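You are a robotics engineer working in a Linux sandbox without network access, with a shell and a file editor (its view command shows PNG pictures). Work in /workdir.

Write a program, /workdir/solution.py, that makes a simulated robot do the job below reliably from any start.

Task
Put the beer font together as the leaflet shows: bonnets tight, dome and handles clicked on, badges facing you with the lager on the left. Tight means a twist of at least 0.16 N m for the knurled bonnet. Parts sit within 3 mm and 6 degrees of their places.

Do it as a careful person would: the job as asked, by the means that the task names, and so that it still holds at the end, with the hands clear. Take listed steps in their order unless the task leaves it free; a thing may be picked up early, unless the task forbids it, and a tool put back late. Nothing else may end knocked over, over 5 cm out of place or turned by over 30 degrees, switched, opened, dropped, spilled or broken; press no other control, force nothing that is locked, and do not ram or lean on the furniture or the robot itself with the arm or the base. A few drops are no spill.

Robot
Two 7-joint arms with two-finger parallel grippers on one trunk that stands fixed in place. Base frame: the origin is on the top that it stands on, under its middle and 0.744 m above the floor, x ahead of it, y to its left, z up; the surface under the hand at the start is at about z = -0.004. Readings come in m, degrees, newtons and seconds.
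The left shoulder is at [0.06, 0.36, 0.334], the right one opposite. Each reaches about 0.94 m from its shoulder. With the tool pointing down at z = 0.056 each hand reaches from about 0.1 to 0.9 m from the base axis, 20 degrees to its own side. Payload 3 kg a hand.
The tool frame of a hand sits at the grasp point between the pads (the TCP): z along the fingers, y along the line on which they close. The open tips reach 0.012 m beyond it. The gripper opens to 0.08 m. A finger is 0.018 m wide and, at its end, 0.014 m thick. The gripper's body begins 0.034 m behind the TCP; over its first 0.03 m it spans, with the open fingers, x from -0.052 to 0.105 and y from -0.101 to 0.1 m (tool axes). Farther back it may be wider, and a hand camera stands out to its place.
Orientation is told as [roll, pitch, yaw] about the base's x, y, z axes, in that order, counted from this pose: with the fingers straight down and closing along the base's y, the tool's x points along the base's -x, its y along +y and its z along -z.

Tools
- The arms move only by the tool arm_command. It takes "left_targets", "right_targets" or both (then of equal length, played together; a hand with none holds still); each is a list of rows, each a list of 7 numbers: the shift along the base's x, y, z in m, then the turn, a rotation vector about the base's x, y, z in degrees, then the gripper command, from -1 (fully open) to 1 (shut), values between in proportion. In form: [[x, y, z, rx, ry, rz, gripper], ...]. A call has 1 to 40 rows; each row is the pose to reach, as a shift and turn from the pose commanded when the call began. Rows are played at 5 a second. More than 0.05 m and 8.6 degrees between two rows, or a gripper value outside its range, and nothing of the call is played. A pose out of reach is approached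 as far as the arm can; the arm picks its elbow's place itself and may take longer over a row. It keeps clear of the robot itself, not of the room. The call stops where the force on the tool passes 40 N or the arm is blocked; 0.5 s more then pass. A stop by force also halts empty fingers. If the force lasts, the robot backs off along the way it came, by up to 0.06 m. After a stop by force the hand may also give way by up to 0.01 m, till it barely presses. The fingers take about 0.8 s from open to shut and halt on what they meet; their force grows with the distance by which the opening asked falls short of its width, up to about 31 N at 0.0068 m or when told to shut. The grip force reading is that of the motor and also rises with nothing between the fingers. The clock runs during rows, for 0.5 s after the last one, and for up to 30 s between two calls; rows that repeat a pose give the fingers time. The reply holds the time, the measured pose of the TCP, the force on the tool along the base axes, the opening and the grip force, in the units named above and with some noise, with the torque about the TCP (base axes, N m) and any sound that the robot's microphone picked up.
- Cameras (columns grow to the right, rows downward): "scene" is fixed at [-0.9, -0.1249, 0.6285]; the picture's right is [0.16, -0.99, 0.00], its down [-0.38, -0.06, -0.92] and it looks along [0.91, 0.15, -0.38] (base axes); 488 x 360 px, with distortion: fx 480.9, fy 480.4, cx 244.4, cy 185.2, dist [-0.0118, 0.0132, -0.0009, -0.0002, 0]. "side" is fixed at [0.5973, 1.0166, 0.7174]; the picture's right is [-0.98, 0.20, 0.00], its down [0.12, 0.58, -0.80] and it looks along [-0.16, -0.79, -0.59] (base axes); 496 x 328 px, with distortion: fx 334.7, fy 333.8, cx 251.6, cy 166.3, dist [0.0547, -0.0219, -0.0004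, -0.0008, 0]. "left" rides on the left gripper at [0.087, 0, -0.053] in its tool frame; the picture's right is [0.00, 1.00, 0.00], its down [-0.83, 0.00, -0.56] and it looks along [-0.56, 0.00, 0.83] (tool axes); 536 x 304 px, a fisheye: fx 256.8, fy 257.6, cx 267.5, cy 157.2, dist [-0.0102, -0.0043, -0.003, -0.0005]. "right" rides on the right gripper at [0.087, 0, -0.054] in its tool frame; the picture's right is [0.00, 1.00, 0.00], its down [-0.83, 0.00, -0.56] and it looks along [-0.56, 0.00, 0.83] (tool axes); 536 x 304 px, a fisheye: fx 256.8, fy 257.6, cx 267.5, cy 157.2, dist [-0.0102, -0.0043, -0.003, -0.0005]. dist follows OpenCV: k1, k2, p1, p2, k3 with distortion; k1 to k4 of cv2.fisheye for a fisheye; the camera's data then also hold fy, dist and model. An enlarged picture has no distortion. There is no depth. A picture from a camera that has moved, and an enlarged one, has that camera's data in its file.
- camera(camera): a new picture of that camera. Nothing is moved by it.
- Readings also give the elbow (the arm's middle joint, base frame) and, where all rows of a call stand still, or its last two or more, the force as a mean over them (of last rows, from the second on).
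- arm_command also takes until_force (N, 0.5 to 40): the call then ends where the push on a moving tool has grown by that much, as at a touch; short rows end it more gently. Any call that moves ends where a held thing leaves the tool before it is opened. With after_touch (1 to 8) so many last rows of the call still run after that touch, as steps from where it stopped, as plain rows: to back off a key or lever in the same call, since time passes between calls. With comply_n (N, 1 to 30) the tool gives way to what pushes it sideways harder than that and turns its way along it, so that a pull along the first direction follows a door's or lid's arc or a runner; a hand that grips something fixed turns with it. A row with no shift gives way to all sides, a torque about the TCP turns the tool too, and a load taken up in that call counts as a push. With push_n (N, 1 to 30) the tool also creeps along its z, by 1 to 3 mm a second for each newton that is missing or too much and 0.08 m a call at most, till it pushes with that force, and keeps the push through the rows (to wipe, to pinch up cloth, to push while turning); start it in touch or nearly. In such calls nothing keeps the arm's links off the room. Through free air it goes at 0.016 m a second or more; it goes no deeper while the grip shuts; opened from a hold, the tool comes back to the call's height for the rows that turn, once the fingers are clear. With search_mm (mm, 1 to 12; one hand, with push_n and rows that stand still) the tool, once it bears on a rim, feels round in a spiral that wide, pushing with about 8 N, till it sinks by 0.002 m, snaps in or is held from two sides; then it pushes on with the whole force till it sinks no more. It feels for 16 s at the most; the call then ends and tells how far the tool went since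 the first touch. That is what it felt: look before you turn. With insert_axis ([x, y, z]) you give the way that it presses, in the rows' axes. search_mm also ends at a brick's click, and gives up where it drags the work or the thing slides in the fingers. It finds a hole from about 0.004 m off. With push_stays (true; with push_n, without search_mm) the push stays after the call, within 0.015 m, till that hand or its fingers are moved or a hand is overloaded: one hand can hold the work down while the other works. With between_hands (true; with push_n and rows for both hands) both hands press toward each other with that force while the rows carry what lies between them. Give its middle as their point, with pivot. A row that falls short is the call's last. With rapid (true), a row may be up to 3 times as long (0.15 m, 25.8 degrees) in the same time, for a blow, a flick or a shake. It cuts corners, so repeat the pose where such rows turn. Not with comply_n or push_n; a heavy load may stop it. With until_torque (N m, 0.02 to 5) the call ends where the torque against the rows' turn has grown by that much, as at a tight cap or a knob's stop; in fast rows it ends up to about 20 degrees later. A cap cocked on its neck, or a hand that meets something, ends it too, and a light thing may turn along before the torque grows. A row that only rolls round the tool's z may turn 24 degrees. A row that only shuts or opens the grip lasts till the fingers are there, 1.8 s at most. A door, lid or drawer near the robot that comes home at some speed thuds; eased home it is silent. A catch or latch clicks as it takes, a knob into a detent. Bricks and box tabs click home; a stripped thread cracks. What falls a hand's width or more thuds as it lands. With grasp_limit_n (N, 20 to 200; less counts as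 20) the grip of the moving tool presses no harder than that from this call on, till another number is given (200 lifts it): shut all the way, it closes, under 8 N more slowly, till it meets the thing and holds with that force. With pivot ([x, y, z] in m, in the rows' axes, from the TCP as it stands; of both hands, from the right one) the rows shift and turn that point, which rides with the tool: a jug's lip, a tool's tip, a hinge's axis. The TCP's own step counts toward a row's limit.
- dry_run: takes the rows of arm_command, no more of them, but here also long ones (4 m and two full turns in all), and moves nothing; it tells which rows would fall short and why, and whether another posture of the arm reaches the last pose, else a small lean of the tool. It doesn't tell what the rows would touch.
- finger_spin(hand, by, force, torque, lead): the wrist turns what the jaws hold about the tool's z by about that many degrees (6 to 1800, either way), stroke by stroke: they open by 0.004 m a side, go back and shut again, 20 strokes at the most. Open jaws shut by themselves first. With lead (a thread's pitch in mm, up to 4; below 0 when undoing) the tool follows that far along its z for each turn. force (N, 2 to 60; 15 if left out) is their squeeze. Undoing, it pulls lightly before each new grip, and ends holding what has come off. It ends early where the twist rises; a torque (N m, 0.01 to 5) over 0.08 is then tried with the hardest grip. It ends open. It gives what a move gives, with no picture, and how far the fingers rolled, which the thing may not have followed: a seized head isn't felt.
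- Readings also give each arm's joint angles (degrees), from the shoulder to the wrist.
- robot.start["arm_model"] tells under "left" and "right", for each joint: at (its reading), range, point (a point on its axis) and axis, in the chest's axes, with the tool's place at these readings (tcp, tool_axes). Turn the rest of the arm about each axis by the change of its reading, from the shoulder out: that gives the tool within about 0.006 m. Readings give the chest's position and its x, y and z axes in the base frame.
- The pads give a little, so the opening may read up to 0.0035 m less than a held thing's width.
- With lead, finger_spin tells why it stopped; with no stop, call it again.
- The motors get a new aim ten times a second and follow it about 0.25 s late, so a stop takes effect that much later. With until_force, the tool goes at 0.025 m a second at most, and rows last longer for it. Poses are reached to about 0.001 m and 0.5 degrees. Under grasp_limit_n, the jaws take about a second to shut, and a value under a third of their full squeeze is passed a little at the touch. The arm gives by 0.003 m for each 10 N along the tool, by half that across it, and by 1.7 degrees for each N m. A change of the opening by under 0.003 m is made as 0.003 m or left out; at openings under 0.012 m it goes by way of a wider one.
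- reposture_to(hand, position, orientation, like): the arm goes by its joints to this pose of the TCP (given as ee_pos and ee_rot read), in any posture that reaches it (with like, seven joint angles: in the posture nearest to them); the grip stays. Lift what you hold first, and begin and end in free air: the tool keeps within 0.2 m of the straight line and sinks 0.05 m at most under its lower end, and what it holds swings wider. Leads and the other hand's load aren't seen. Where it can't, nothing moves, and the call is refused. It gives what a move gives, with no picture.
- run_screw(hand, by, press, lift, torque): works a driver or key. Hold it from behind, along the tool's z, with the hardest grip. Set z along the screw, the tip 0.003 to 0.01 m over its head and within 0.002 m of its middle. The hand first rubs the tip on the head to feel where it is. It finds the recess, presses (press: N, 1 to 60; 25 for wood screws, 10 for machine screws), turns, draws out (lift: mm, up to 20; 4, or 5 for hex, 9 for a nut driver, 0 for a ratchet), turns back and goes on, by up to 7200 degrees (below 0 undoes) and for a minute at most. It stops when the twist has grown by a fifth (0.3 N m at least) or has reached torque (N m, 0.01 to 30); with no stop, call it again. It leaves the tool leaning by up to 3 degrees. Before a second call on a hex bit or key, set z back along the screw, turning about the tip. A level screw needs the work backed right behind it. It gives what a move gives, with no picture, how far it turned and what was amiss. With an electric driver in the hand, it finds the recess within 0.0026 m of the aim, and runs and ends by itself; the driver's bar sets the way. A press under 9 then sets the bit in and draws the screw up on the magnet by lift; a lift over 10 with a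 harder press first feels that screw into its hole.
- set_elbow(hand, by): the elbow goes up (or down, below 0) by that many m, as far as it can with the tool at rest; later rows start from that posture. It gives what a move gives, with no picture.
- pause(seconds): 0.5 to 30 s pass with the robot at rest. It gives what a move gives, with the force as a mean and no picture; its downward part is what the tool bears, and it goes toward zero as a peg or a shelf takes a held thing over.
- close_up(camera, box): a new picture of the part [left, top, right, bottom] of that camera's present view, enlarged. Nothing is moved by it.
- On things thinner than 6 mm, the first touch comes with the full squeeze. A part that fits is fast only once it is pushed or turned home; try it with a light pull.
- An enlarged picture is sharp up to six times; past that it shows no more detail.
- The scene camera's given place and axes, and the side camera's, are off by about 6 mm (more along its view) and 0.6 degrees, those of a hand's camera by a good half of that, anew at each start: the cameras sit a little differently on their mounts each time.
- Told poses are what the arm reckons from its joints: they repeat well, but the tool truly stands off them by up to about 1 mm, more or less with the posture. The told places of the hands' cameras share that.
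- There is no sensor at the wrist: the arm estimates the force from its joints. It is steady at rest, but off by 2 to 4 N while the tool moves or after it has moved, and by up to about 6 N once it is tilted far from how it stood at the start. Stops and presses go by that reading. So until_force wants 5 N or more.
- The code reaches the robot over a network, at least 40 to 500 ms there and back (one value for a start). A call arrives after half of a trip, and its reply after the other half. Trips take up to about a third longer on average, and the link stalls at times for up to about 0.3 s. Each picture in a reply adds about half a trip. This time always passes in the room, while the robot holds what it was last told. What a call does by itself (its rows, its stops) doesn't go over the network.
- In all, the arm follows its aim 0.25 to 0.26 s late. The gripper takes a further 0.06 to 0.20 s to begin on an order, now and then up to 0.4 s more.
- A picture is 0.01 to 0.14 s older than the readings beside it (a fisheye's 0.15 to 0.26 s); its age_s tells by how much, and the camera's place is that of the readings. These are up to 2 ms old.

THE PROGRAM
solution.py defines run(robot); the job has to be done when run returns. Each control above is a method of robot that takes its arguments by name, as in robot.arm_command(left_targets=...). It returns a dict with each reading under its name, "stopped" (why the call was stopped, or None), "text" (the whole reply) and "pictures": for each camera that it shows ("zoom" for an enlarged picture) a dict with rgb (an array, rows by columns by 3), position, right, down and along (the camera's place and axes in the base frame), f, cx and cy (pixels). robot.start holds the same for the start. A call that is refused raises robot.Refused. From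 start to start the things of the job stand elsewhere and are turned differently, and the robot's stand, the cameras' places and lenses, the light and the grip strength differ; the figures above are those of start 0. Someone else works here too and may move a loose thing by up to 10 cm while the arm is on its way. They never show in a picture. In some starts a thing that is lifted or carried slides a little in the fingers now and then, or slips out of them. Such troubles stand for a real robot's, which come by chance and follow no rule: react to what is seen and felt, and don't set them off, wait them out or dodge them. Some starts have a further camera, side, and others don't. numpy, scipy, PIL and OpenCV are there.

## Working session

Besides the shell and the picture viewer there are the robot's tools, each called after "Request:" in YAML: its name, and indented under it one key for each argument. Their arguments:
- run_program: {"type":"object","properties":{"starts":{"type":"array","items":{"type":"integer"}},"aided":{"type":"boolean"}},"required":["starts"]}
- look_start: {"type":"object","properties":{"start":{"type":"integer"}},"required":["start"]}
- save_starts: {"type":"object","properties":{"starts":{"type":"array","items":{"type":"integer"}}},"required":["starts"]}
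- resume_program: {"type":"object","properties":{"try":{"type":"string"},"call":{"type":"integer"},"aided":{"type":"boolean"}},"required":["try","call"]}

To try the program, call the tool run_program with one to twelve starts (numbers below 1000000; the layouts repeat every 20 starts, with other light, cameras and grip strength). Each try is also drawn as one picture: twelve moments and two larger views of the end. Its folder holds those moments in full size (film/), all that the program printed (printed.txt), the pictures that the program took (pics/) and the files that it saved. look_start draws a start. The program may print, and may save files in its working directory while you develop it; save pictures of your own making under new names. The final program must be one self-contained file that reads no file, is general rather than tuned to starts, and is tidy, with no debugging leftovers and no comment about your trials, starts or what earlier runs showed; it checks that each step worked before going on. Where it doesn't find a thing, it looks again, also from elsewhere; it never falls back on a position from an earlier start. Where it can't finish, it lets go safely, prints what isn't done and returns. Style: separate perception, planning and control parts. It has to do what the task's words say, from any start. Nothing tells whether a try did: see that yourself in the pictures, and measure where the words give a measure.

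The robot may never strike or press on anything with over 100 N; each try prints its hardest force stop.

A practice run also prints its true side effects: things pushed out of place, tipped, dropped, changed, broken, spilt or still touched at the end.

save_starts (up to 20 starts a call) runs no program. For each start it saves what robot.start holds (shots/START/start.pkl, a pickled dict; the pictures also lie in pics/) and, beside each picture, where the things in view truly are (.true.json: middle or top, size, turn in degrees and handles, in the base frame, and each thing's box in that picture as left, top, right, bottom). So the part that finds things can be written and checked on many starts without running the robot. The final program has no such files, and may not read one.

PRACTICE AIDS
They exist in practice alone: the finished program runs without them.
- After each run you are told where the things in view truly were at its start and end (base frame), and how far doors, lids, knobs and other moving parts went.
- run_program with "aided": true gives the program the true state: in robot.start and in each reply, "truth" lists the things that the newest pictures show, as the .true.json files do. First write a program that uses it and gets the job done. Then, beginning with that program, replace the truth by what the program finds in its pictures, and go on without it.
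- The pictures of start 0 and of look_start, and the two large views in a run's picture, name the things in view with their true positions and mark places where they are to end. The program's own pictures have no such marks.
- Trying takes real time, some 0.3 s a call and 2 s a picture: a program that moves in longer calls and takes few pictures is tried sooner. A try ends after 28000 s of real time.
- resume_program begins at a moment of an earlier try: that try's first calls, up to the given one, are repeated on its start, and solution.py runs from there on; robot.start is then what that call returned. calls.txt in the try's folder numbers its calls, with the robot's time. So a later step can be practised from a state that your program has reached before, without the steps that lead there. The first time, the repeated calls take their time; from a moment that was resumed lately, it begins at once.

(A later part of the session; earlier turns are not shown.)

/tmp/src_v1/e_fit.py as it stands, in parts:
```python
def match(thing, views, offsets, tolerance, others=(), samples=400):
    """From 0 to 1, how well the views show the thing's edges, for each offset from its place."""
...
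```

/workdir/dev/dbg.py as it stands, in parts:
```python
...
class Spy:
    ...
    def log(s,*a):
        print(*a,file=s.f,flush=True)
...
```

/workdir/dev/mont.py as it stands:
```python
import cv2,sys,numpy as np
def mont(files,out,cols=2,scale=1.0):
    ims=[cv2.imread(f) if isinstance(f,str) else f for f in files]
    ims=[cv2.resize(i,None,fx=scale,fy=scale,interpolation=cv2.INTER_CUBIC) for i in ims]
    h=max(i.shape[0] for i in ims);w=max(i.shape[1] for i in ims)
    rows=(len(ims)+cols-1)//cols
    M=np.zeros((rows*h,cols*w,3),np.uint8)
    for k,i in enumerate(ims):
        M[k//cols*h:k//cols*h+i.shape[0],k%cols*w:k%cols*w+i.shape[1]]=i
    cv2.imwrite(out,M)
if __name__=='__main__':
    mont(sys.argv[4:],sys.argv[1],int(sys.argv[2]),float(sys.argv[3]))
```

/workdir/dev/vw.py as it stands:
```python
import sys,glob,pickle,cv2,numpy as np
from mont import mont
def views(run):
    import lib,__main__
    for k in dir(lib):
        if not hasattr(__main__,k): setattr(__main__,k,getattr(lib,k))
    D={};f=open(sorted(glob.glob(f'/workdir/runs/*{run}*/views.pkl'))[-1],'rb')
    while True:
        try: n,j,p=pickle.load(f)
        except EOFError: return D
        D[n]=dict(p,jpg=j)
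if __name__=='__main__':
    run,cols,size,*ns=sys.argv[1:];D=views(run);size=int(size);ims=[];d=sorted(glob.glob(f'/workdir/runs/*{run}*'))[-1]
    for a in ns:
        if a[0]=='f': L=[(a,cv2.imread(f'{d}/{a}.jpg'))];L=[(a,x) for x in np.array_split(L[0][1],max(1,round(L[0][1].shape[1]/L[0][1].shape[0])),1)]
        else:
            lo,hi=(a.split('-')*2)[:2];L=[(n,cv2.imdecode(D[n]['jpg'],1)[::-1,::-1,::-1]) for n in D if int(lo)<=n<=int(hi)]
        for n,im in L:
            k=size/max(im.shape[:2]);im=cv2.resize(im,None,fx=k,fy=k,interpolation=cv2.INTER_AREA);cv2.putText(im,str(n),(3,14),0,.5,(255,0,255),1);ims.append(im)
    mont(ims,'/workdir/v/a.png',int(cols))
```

```bash
cd /workdir && cat > dev/lg.sh <<'E'
#!/bin/bash
# usage: lg.sh RUN [lo hi] : events only, or all calls between two call numbers
d=$(ls -d /workdir/runs/*$1* | tail -1)
if [ -z "$2" ]; then grep -E "^[A-Z]|EXTRA|LIKE|STOP" $d/log.txt | grep -vE "^STEP|STOP.* uf\)" ; else awk -v lo=$2 -v hi=$3 '/^  #/{n=substr($1,2)+0} n>=lo&&n<=hi' $d/log.txt | grep -v " pause "; fi | sed -E 's/^ +//; s/ +/ /g; s/, /,/g; s/\[ /[/g; s/ \]/]/g; s/t[0-9]+\/[0-9]+ //; s/arm_c //; s/until_force/uf/; s/tool-d //; s/true-belief /T/; s/find_//; s/np.float64//g' | if [ -z "$M" ]; then sed -E 's/M \[[^]]*\] R \[[^]]*\]//'; else cat; fi | cut -c1-${W:-210}
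E
dev/lg.sh 017
```

```text
SEEK grid 32 [(0.68,[77.0,-167.0,4.0],1.0)] 10s
SEEK tray 32 [(0.5,[254.0,192.0,6.0],1.0)] 7s
SEEK dome 32 [(0.65,[395.0,363.0,9.0],1.0)] 2s
SEEK lager badge 32 [(0.64,[332.0,-225.0,36.0],1.0)] 4s
SEEK cider badge 32 [(0.57,[320.0,-332.0,36.0],1.0)] 3s
SEEK seal 32 [(0.81,[249.0,-139.0,-1.0],1.0),(0.78,[151.0,-52.0,-1.0],1.0)] 1s
SEEK bonnet 32 [(0.43,[407.0,154.0,3.0],1.0),(0.39,[416.0,245.0,2.0],1.0)] 3s
SEEK piston 32 [(0.59,[380.0,-462.0,22.0],1.0),(0.49,[495.0,-424.0,22.0],1.0)] 10s
SEEK handle 32 [(0.47,[458.0,-262.0,13.0],-0.13),(0.36,[381.0,-205.0,18.0],0.03)] 13s
CHOOSE @66 drip tray ('right','tilt',0,0.0,0.31,0.017) 0s
FIT1 inspect tray [0.19 0.03 1.23] [-0.25 0.79 -0.19] s1.000 g0.19>0.34 m0.34
SETBACK the tray is not where it was
#79 repos r [477.9,-731.1,435.9] F [1.5,0.3,-1.4] w 16.5 0.0 [-26,-1,-15,104,-1,77,12] LIKE [-42. -1. 0. 104. -1. 77. 12.]  
SEEK tray 8 [(0.56,[205.0,230.0,4.0],1.0)] 2s
CHOOSE @93 drip tray ('right','tilt',0,0.0,0.04,0.017) 0s
FIT2 inspect tray [-1.53 -0.8 -0.6] [0.42 0.42 0.14] s1.000 g0.34>0.45 m0.45
FIT3 check_load tray [0.03 -0.24 0.03] [-0.35 -0.15 0.05] s0.998 g0.27>0.54 m0.54
LOAD T[2.4 0.5 1.1] tilt 1/1
FIT4 sight_seat font [0.64 -0.57 -0.19] [-0. 0. -0.] s1.000 g0.30>0.32 
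FIT5 check_load tray [0.01 -0.08 0.] [-0.1 -0.02 -0.07] s0.999 g0.41>0.43 m0.43
LOAD T[-1. -2.4 1.] tilt 0/0
ENTER drip tray True [0.16 0.06 0.62] T[-0.6 -2.5 1.9] tilt 1/0
FASTEN drip tray True
LEFT tray T[-0.5 -2.4 0.6] tilt 2/0
FIT6 install tray [0.7 -0.24 -0.25] [-0.26 2.04 0.08] s1.000 g0.25>0.56 m0.56
CHOOSE @135 drip grid ('left','tilt',-10,0.4,1.66,0.031) 3s
FIT7 inspect grid [0.54 -1.57 -0.08] [-0.06 0.35 -0.04] s1.000 g0.19>0.64 m0.64
FIT8 check_load grid [-0.05 -0.61 -0.11] [0.15 0.01 0.15] s1.000 g0.52>0.62 m0.62
LOAD T[-1. 0.5 0.1] tilt 0/0
FIT9 sight_seat font [0.08 -0.38 0.33] [-0. -0. -0.01] s1.000 g0.37>0.38 
FIT10 check_load grid [-0.11 -0.17 -0.33] [0.1 -0.08 -0.09] s1.001 g0.43>0.61 m0.61
LOAD T[0.6 0.5 -0.4] tilt 0/0
#172 l 3x[0.0,0.0,0.0] push_n=10 search_mm=4 insert_axis=[0,0,-1] [305.4,-2.7,36.4] F [-0.2,-0.1,-0.5] w 16.3 38.8  STOP row 3 (left hand): it sank and bears again,or is held from two sides; the commanded pose 
ENTER drip grid True [-0.2 1.33 -1.15] T[0.2 0.7 0.5] tilt 0/1
FASTEN drip grid True
LEFT grid T[0.1 2.2 -0.7] tilt 0/0
FIT11 install grid [0.06 1.31 0.33] [0.13 0.35 0.05] s1.000 g0.02>0.29 m0.29
CHOOSE @180 left seal ('left','tilt',0,0.0,0.11,0.031) 1s
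FIT12 inspect seal [1.91 -1.15 -0.94] [-0.42 -1.22 -0.79] s1.000 g0.06>0.71 m0.71
#195 l 3x[0.0,0.0,0.0] [152.7,-50.8,10.5] F [-0.3,0.3,-0.7] w 14.3 0.2  STOP row 2 (left hand): the held thing left the tool; the commanded pose is now the measured one 
#196 l 4x[1.3,0.5,35.0] [153.2,-50.0,27.7] F [-0.6,-1.2,-0.3] w 14.3 5.4  STOP row 3 (left hand): the held thing left the tool; the commanded pose is now the measured one 
SETBACK stopped in row 3 (left hand): the held thing left the tool; the commanded pose is now the measured one
FIT13 check_load seal [0.06 0. 0.13] [-0.12 -0. 0.] s1.000 g-0.01>-0.01 m-0.01
SETBACK the seal has slipped out of the fingers
SEEK seal 8 [(0.79,[153.0,-51.0,-3.0],1.0)] 2s
CHOOSE @212 left seal ('left','tilt',0,0.0,0.68,0.031) 1s
FIT14 inspect seal [1.35 -0.15 -0.07] [0.8 -0.44 0.1] s1.000 g0.10>0.69 m0.69
#227 l 3x[0.0,0.0,0.0] [249.6,-137.6,9.8] F [0.1,-0.8,1.2] w 10.8 25.2  STOP row 2 (left hand): the held thing left the tool; the commanded pose is now the measured one 
SETBACK the fingers did not close on the seal
CHOOSE @229 left seal ('left','tilt',0,0.0,0.8,0.031) 3s
FIT15 inspect seal [0.2 -0.55 0.13] [0.37 -1.24 -1.22] s1.000 g0.46>0.71 m0.71
FIT16 check_load seal [-0.13 -0.25 0.19] [-1.98 -0.06 0.05] s0.984 g0.37>0.44 m0.44
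LOAD T[0.4 0.4 -0.3] tilt 0/2
FIT17 sight_seat font [0.3 0. 0.15] [-0.02 -0.01 -0.01] s1.000 g0.40>0.52 
FIT18 check_load seal [-0.13 -1.04 0.1] [1.52 -0.12 0.08] s0.987 g0.32>0.51 m0.51
LOAD T[0.2 1.2 -0.] tilt 3/2
ENTER left seal True [0.2 0.5 1.25] T[0.2 1.9 -0.1] tilt 3/0
FASTEN left seal True
LEFT seal T[0.5 1.4 1.3] tilt 4/0
FIT19 install seal [-0.1 0.56 -0.98] [0.2 3.71 -0.1] s1.000 g0.13>0.54 m0.54
CHOOSE @267 left piston ('right','tilt',0,0.0,0.0,0.027) 1s
FIT20 inspect piston [1.72 0.54 -0.71] [-0.52 -0.39 -0.31] s1.000 g0.12>0.59 m0.48
FIT21 check_load piston [0.17 -0.46 -0.24] [-0.1 -0.16 0.] s1.008 g0.23>0.36 m0.36
LOAD T[1. 0.3 -2.2] tilt 0/0
FIT22 sight_seat font [0.23 -0.42 0.55] [-0.07 0.03 -0.01] s1.000 g0.41>0.52 
FIT23 check_load piston [0.22 0.16 -0.18] [0.09 -0.13 -0.] s1.009 g0.31>0.34 m0.34
LOAD T[-1.2 1.4 -2.] tilt 0/0
ENTER left piston True [0.22 0.94 -2.11] T[-0.6 0.9 -0.4] tilt 1/0
FASTEN left piston True
LEFT piston T[-0.2 0.6 -0.6] tilt 0/0
FIT24 install piston [0.69 0.04 -0.42] [-0.19 1.27 -0.01] s1.000 g0.58>0.57 m0.57
CHOOSE @308 left bonnet ('right','tilt',0,0.0,0.32,0.051) 3s
FIT25 inspect bonnet [1.14 0.39 0.35] [-1.26 0.68 -1.35] s1.000 g0.24>0.67 m0.58
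FIT26 check_load bonnet [-0.04 -0.22 -0.22] [-0.07 -0.02 -0.] s1.002 g0.58>0.66 m0.66
LOAD T[0.4 -0.2 -0.1] tilt 0/1
FIT27 sight_seat font [0.82 0.26 -0.12] [0.02 -0.04 -0.01] s1.000 g0.45>0.56 
FIT28 check_load bonnet [0.09 -0.32 0.21] [-0.36 0.11 -0.05] s1.000 g0.44>0.43 m0.43
LOAD T[0. 0.6 0.5] tilt 1/0
ENTER left bonnet True [0.5 0.66 2.68] T[0.3 1.2 0.4] tilt 0/0
#341 finge r by=1800 force=15 torque=0.25 lead=1.5 [346.9,58.1,227.8] F [1.0,-0.4,0.2] w 55.3 0.1  EXTRA {'fingers rolled': 980.0,'strokes': 6}
#342 finge r by=1800 force=15 torque=0.25 lead=1.5 [347.5,58.3,227.4] F [0.9,-0.6,-1.0] w 55.3 0.1  STOP t the wrist rose to the torque asked for EXTRA {'fingers rolled': 32.0,'strokes': 2}
#345 r 30x[0.0,0.0,0.0] until_torque=0.25 [346.8,58.6,227.4] F [1.4,-0.3,0.2] w 35.2 39.6  STOP row 3 (right hand): the torque grew by the amount asked; the commanded pose is now the measured one 
FASTEN left bonnet False
LEFT bonnet T[0.9 1.8 -1.7] tilt 0/0
FIT29 install bonnet [-0.08 0.07 0.73] [0.48 -0.25 0.] s1.000 g0.30>0.46 m0.46
CHOOSE @352 right seal ('right','tilt',0,0.0,1.13,0.031) 2s
FIT30 inspect seal [1.79 -0.82 -2.72] [0.5 -1.07 -2.25] s1.000 g0.23>0.72 m0.72
FIT31 check_load seal [0.04 -0.12 0.6] [-1.04 0.01 -0.01] s0.985 g0.20>0.46 m0.46
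LOAD T[-1.8 -1.1 -1.4] tilt 1/0
FIT32 sight_seat font [0.68 0.51 0.33] [-0. -0.02 0.01] s1.000 g0.18>0.53 
FIT33 check_load seal [0.02 -0.6 0.41] [1.01 0. -0.] s0.989 g0.30>0.38 m0.38
LOAD T[1.4 1.6 -1.5] tilt 0/1
ENTER right seal True [0.33 0.05 1.52] T[1.3 1.6 -0.2] tilt 1/0
FASTEN right seal True
LEFT seal T[1.6 1.6 1.4] tilt 2/0
FIT34 install seal [-0.4 0.33 -3.14] [-3.34 -3.19 0.06] s1.000 g-0.00>0.56 m0.56
CHOOSE @391 right piston ('right','tilt',0,0.0,0.52,0.027) 0s
FIT35 inspect piston [1.57 0.18 -1.25] [0.01 -1.1 0.06] s1.000 g0.32>0.57 m0.48
#406 r 5x[0.4,-1.0,40.3] [378.8,-465.2,121.9] F [-0.1,-0.7,-2.8] w 0.0 28.1  STOP row 5 (right hand): the held thing left the tool; the commanded pose is now the measured one 
SETBACK stopped in row 5 (right hand): the held thing left the tool; the commanded pose is now the measured one
FIT36 check_load piston [-5.94 -0.24 15.1] [0.16 -15.43 0.02] s0.999 g-0.06>0.05 m0.05
SETBACK the piston has slipped out of the fingers
SEEK piston 8 [] 0s
#453 repos l [395.3,-2.6,445.4] F [-1.0,-0.3,2.3] w 30.2 0.1 [39,5,9,93,-2,107,-2] LIKE [48. 5. -0. 93. -1. 107. -2.]  
SEEK piston 24 [(0.56,[131.0,-514.0,3.0],-0.06)] 10s
SHIFT piston 11.861926833781137 ('right',(6.231465034131065),array([0.14,-0.17,0.]))
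CHOOSE @462 right piston ('right','tilt',-110,6.23,1.0,0.038) 16s
FIT37 inspect piston [0.74 0.57 0.6] [-0.3 0.68 -0.26] s1.000 g0.28>0.70 m0.70
FIT38 check_load piston [0.15 0.24 0.55] [-0.59 0.01 -1.68] s1.009 g0.11>0.36 m0.36
LOAD T[-0.3 -0.7 0.4] tilt 94/96
#486 repos r [434.3,-445.8,171.3] F [2.3,-0.7,-0.7] w 16.0 39.2 [14,-1,-5,171,51,-30,-55] LIKE [50. -1. -42. 171. 51. -30. -56.]  
FIT39 check_load piston [-0.2 -0.11 -0.15] [0.02 -0.07 0.29] s1.010 g0.31>0.41 m0.41
LOAD T[-0.2 0.3 -0.] tilt 91/93
LEFT piston T[-0. 0. -1.8] tilt 93/94
CHOOSE @498 right piston ('left','tilt',75,2.0,0.43,0.027) 3s
FIT40 inspect piston [2.29 -0.99 0.64] [0. 0.39 -0.06] s1.000 g-0.00>0.59 m0.54
FIT41 check_load piston [-0.61 -0.5 -0.87] [0.22 -0.04 0.76] s0.990 g0.15>0.61 m0.61
LOAD T[-2.9 1. -0.5] tilt 94/93
FIT42 sight_seat font [-0.35 -0.6 0.48] [-0. -0. -0.] s1.000 g0.35>0.38 
FIT43 check_load piston [0.07 0.01 0.32] [-0.22 -0.25 -0.81] s0.999 g0.51>0.60 m0.60
LOAD T[0.6 -0.5 -2.] tilt 1/1
ENTER right piston True [1.33 0.63 -2.9] T[0.5 -0.4 5.4] tilt 4/1
FASTEN right piston True
LEFT piston T[1.6 0.1 2.3] tilt 4/0
FIT44 install piston [4.3 -0.4 1.16] [-0.03 -1.46 -0.23] s1.000 g0.01>0.54 m0.54
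CHOOSE @542 right bonnet ('left','tilt',-10,1.25,0.15,0.051) 1s
FIT45 inspect bonnet [0.59 0.19 1.61] [-0.93 0.36 -0.55] s1.000 g0.05>0.66 m0.48
SETBACK the bonnet is not where it was
SEEK bonnet 8 [(0.34,[407.0,154.0,1.0],1.0)] 2s
CHOOSE @563 right bonnet ('left','tilt',-10,1.25,0.18,0.051) 1s
FIT46 inspect bonnet [0.25 -0.24 -0.73] [-0.64 1.23 -1.24] s1.000 g0.53>0.65 m0.50
SETBACK the bonnet is not where it was
SEEK bonnet 8 [(0.26,[407.0,154.0,1.0],1.0)] 2s
SEEK bonnet 24 [(0.25,[407.0,154.0,3.0],1.0)] 12s
SEEK bonnet 8 [(0.28,[407.0,154.0,1.0],1.0)] 2s
SEEK bonnet 8 [(0.24,[407.0,153.0,1.0],1.0)] 1s
#661 repos l [254.6,-77.0,236.2] F [0.1,1.0,0.2] w 50.3 0.0 [102,-5,-36,139,-4,45,99] LIKE [110. -6. -44. 139. -6. 45. 100.]  
SEEK bonnet 8 [(0.1,[257.0,73.0,24.0],0.01)] 4s
#667 repos l [336.9,-97.3,313.9] F [-1.7,0.2,-0.4] w 50.3 0.0 [98,-2,-38,124,-6,57,33] LIKE [87. -2. -27. 124. -5. 57. 33.]  
SEEK bonnet 8 [(0.13,[467.0,20.0,14.0],-0.14)] 3s
SEEK bonnet 8 [(0.07,[152.0,443.0,15.0],-0.02)] 1s
SEEK bonnet 8 [(0.29,[580.0,530.0,10.0],-0.07)] 2s
SEEK bonnet 8 [(0.21,[93.0,268.0,10.0],-0.09)] 2s
SEEK bonnet 8 [(0.38,[68.0,-8.0,16.0],0.02)] 2s
SHIFT bonnet inf None
CHOOSE @728 right bonnet None 0s
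```

```bash
cd /workdir && grep -E "^  #(66|135|267|352|462|542|728) " runs/017*/log.txt | cut -c1-40; dev/lg.sh 017 124 130 | grep "^#"; dev/lg.sh 017 168 174 | grep "^#"; dev/lg.sh 017 191 196| grep "^#"; dev/lg.sh 017 224 228| grep "^#";dev/lg.sh 017 238 243| grep "^#"; M=1 dev/lg.sh 017 339 347| grep "^#"; dev/lg.sh 017 300 302| grep "^#"; dev/lg.sh 017 532 536| grep "^#"; cd dev; python3 vw.py 017 6 260 f45 f25 f44 f6 f11 f19
```

```text
#125 r 2x[0.4,-0.1,-15.5] uf=12 [260.2,0.5,33.0] F [1.8,0.3,-1.6] w 3.0 39.2  
#126 r 1x[0.2,-0.9,-0.4] uf=12 [260.2,-0.6,32.5] F [1.4,0.5,-1.9] w 3.0 38.7  
#127 r 1x[0.2,0.2,0.1] uf=12 [261.4,-0.1,33.1] F [1.3,0.6,-2.6] w 3.0 38.8  
#128 r 9x[0.0,0.0,-20.8] uf=7 [260.5,-0.3,24.8] F [2.1,-0.6,-2.4] w 3.0 39.2  STOP row 6 (right uf) 
#129 r 3x[0.0,0.0,0.0] [261.2,-0.7,25.4] F [1.8,-0.7,-0.3] w 18.1 0.1  
#130 r 4x[-0.2,0.1,35.0] [260.4,-0.7,60.1] F [2.6,-0.2,-1.6] w 18.1 0.0  
#168 l 2x[0.6,0.3,-17.0] uf=12 [305.3,-4.4,49.7] F [-0.9,0.8,-0.1] w 16.3 39.0  
#169 l 1x[0.3,0.1,0.6] uf=12 [306.3,-3.5,50.9] F [-0.3,0.0,-0.4] w 16.3 38.9  
#170 l 1x[-0.7,-0.8,-0.6] uf=12 [305.6,-4.9,49.8] F [0.3,0.3,0.2] w 16.3 38.8  
#171 l 11x[0.0,0.0,-24.1] uf=7 [306.0,-4.9,44.5] F [0.2,-0.8,0.9] w 16.3 39.2  STOP row 5 (left uf) 
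#172 l 3x[0.0,0.0,0.0] push_n=10 search_mm=4 insert_axis=[0,0,-1] [305.4,-2.7,36.4] F [-0.2,-0.1,-0.5] w 16.3 38.8  STOP row 3 (left hand): it sank and bears again,or is held from two sides; the commanded pose 
#173 l 5x[0.0,0.0,-10.7] uf=7 [305.4,-2.8,36.4] F [-0.2,0.3,-1.4] w 16.3 38.7  STOP row 2 (left uf) 
#174 l 3x[0.0,0.0,0.0] [305.3,-2.8,36.5] F [0.0,0.1,0.0] w 32.3 0.1  
#191 l 8x[-1.2,-0.3,-36.3] uf=7 [152.7,-50.3,10.7] F [-0.8,-0.4,0.6] w 32.3 0.0  
#192 l 1x[0.7,-0.3,-0.2] [154.1,-50.9,10.8] F [0.1,-0.2,0.1] w 32.3 0.0  
#193 l 1x[-0.7,0.3,-0.3] [153.9,-50.3,10.3] F [0.3,-0.1,-0.5] w 32.3 0.0  
#194 l 1x[-0.5,-0.3,0.2] [152.7,-50.6,10.4] F [-0.3,0.1,-0.5] w 32.3 0.0  
#195 l 3x[0.0,0.0,0.0] [152.7,-50.8,10.5] F [-0.3,0.3,-0.7] w 14.3 0.2  STOP row 2 (left hand): the held thing left the tool; the commanded pose is now the measured one 
#196 l 4x[1.3,0.5,35.0] [153.2,-50.0,27.7] F [-0.6,-1.2,-0.3] w 14.3 5.4  STOP row 3 (left hand): the held thing left the tool; the commanded pose is now the measured one 
#224 l 1x[0.1,-0.1,0.4] [249.2,-137.6,10.6] F [-0.6,-0.2,1.9] w 30.0 0.1  
#225 l 1x[0.3,-0.3,-0.7] [249.9,-138.5,9.7] F [-0.1,-0.9,0.9] w 30.0 0.0  
#226 l 1x[-0.4,0.6,0.2] [249.5,-137.5,9.7] F [-0.1,-0.9,1.2] w 30.0 0.0  
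#227 l 3x[0.0,0.0,0.0] [249.6,-137.6,9.8] F [0.1,-0.8,1.2] w 10.8 25.2  STOP row 2 (left hand): the held thing left the tool; the commanded pose is now the measured one 
#228 l 3x[0.0,0.0,0.0] [249.6,-137.6,9.7] F [-0.1,-1.0,1.0] w 30.0 0.0  
#238 l 1x[-0.0,-0.7,0.5] [250.1,-137.0,46.4] F [0.4,-0.9,0.7] w 30.0 0.1  
#239 l 1x[-0.0,1.0,-0.7] [250.2,-135.4,45.2] F [-0.1,-1.6,0.4] w 30.0 0.2  
#240 l 8x[-1.1,-2.0,-35.4] uf=7 [248.9,-137.3,9.4] F [-1.6,-1.8,1.2] w 30.0 0.0  
#241 l 1x[0.2,-0.1,0.4] [249.2,-137.9,10.2] F [-1.7,-1.9,0.3] w 30.0 0.0  
#242 l 1x[-0.1,0.5,-0.4] [249.3,-137.9,10.1] F [-1.6,-1.9,0.3] w 30.0 0.0  
#243 l 1x[-0.2,0.5,-0.3] [249.1,-136.7,10.1] F [-1.7,-2.1,0.3] w 30.0 0.1  
#339 r 1x[-0.3,0.2,-0.1] uf=12 [346.0,58.1,279.3] F [0.6,-1.3,-0.2] w 35.9 38.8 M [0.01,0.12,0.05] R [-0.2,0.1,42.9] 
#340 r 26x[0.0,0.0,-61.4] uf=7 [346.5,58.3,232.8] F [0.0,0.3,0.0] w 35.9 38.5 M [0.05,-0.04,0.13] R [-0.1,0.0,42.9] STOP row 21 (right uf) 
#341 finge r by=1800 force=15 torque=0.25 lead=1.5 [346.9,58.1,227.8] F [1.0,-0.4,0.2] w 55.3 0.1 M [-0.19,0.12,0.15] R [0.2,0.5,-37.1] EXTRA {'fingers rolled': 980.0,'strokes': 6}
#342 finge r by=1800 force=15 torque=0.25 lead=1.5 [347.5,58.3,227.4] F [0.9,-0.6,-1.0] w 55.3 0.1 M [0.03,-0.05,0.01] R [-0.3,0.1,165.7] STOP t the wrist rose to the torque asked for EXTRA {'fingers rolled': 3
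#343 r 22x[0.0,0.0,0.0] [347.3,57.9,227.3] F [1.0,-0.4,-0.3] w 55.3 0.1 M [-0.06,-0.04,-0.01] R [-0.1,-0.2,42.8] 
#344 r 3x[0.0,0.0,0.0] [346.8,58.6,227.4] F [-0.2,1.1,-0.3] w 35.2 38.7 M [-0.01,-0.03,0.02] R [-0.1,-0.3,42.9] 
#345 r 30x[0.0,0.0,0.0] until_torque=0.25 [346.8,58.6,227.4] F [1.4,-0.3,0.2] w 35.2 39.6 M [-0.03,-0.04,0.03] R [-0.1,-0.3,42.2] STOP row 3 (right hand): the torque grew by the amount asked; the commanded pose
#346 r 3x[0.0,0.0,0.0] [346.8,58.6,227.4] F [1.5,-0.6,-0.1] w 51.1 0.0 M [-0.03,-0.05,-0.03] R [-0.1,-0.3,42.2] 
#347 r 4x[-0.0,0.0,35.0] [346.9,58.6,262.3] F [0.0,-0.5,-2.8] w 51.1 0.0 M [-0.09,-0.1,-0.07] R [0.1,0.2,43.2] 
#300 r 18x[0.0,0.0,-42.6] uf=32 [347.1,58.6,252.7] F [-0.6,-4.4,22.2] w 11.8 39.6  
#301 r 3x[0.0,0.0,0.0] [347.1,58.4,253.1] F [1.6,-1.5,-1.0] w 26.8 0.0  
#302 r 4x[-0.1,0.1,35.0] [346.2,57.4,277.4] F [1.0,-0.6,-2.9] w 26.8 0.0  
#532 l 3x[0.0,0.1,-26.6] uf=12 [323.2,-76.6,274.9] F [2.1,-0.5,3.1] w 11.4 39.2  
#533 l 1x[-0.1,-0.0,0.3] uf=12 [323.2,-76.6,275.2] F [2.0,-0.5,3.2] w 11.4 38.9  
#534 l 18x[0.0,0.0,-41.8] uf=32 [324.0,-76.1,242.2] F [-1.0,4.3,25.2] w 11.2 39.7  
#535 l 3x[0.0,0.0,0.0] [323.8,-75.8,242.0] F [0.5,-2.3,1.7] w 27.4 0.0  
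#536 l 4x[-32.9,-7.6,9.0] [290.2,-83.8,242.7] F [3.6,-1.5,1.2] w 27.4 0.1  
```

View /workdir/v/a.png

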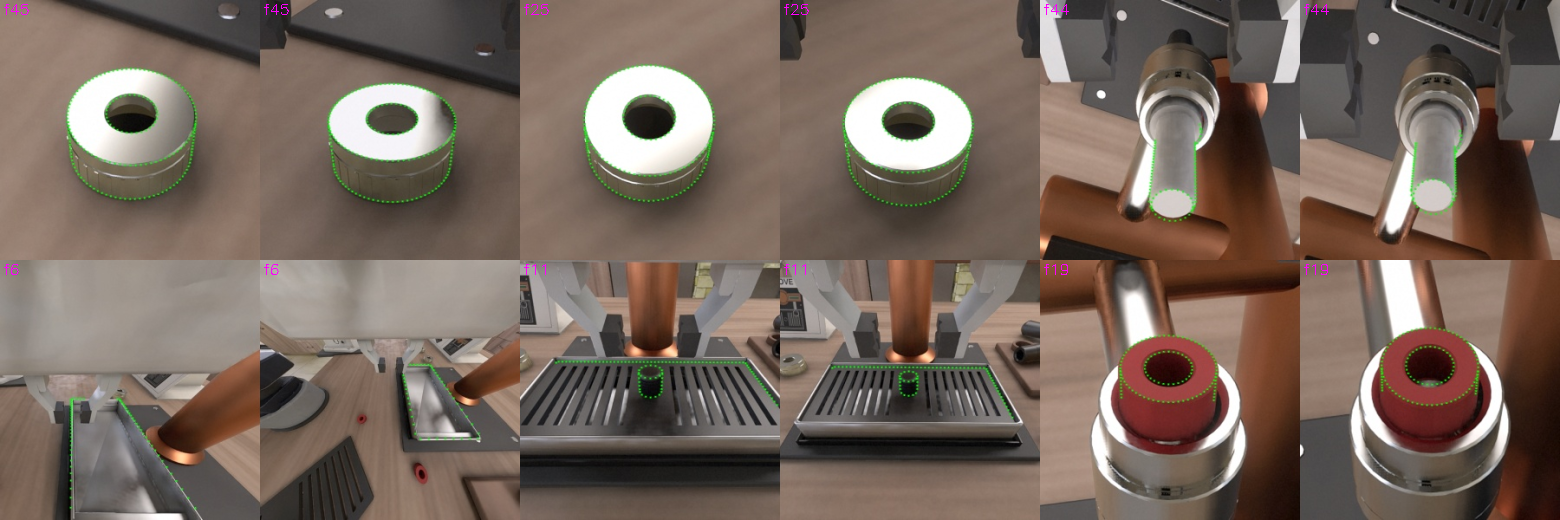

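```bash
cd /workdir && cat > dev/tm.py <<'E'
import re,glob,sys,numpy as np,collections
np.set_printoptions(precision=2,suppress=True)
for run in sys.argv[1:]:
    T=collections.defaultdict(list);t0=0;n0=0;chain=None;res=[];resp=[];first=[]
    for l in open(glob.glob(f'/workdir/runs/*{run}*/log.txt')[-1]):
        m=re.match(r'  #(\d+) t(\d+)/(\d+) (\w+) (\w) (.*?)\[([-\d., ]+)\] F',l)
        if not m:
            if l.startswith(('SEEK','CHOOSE','SHIFT','FIT')): t0=None
            continue
        n,ts,tr=map(int,m.groups()[:3]);k=m[4];p=np.array(eval(m[7]))
        if t0 is not None: T[k+('+pic%d'%(n-n0-1) if n-n0>1 else '')].append(tr-t0)
        else: T['compute'].append(tr-last)
        t0=last=tr;n0=n
        if k=='repos': chain=p.copy()
        elif 'STOP' in l or k=='finge': chain=None
        elif chain is not None:
            if k=='arm_c': chain+=eval(re.search(r'x(\[.*?\])',l)[1]);res.append(p-chain)
            elif res and prev=='arm_c': resp.append(p-chain)
        prev=k
    print(run,ts,tr,{k:(len(v),sum(v)) for k,v in T.items()})
    print(np.mean(res,0),np.median(np.abs(res),0),np.percentile(np.abs(res),90,0),'paused',np.median(np.abs(resp),0),np.percentile(np.abs(resp),90,0))
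E
python3 dev/tm.py 017 012
```

```text
017 1200 1212 {'repos': (81, 159), 'pause': (123, 103), 'repos+pic2': (2, 8), 'repos+pic3': (22, 96), 'repos+pic4': (14, 74), 'compute': (57, 411), 'arm_c+pic1': (29, 83), 'arm_c': (136, 191), 'finge': (2, 87)}
[ -3.32 -22.86   4.36] [0.3 0.3 0.4] [0.8 0.8 1. ] paused [0.2 0.3 0.3] [0.5 0.7 0.7]
012 484 579 {'repos': (39, 92), 'pause': (67, 70), 'repos+pic2': (2, 8), 'repos+pic3': (8, 45), 'repos+pic4': (1, 5), 'compute': (23, 156), 'arm_c': (47, 79), 'arm_c+pic1': (20, 45), 'finge+pic1': (1, 79)}
[ -2.1  -14.23   3.77] [0.3 0.2 0.3] [0.7  0.74 0.78] paused [0.25 0.2  0.2 ] [0.6  0.68 0.7 ]
```

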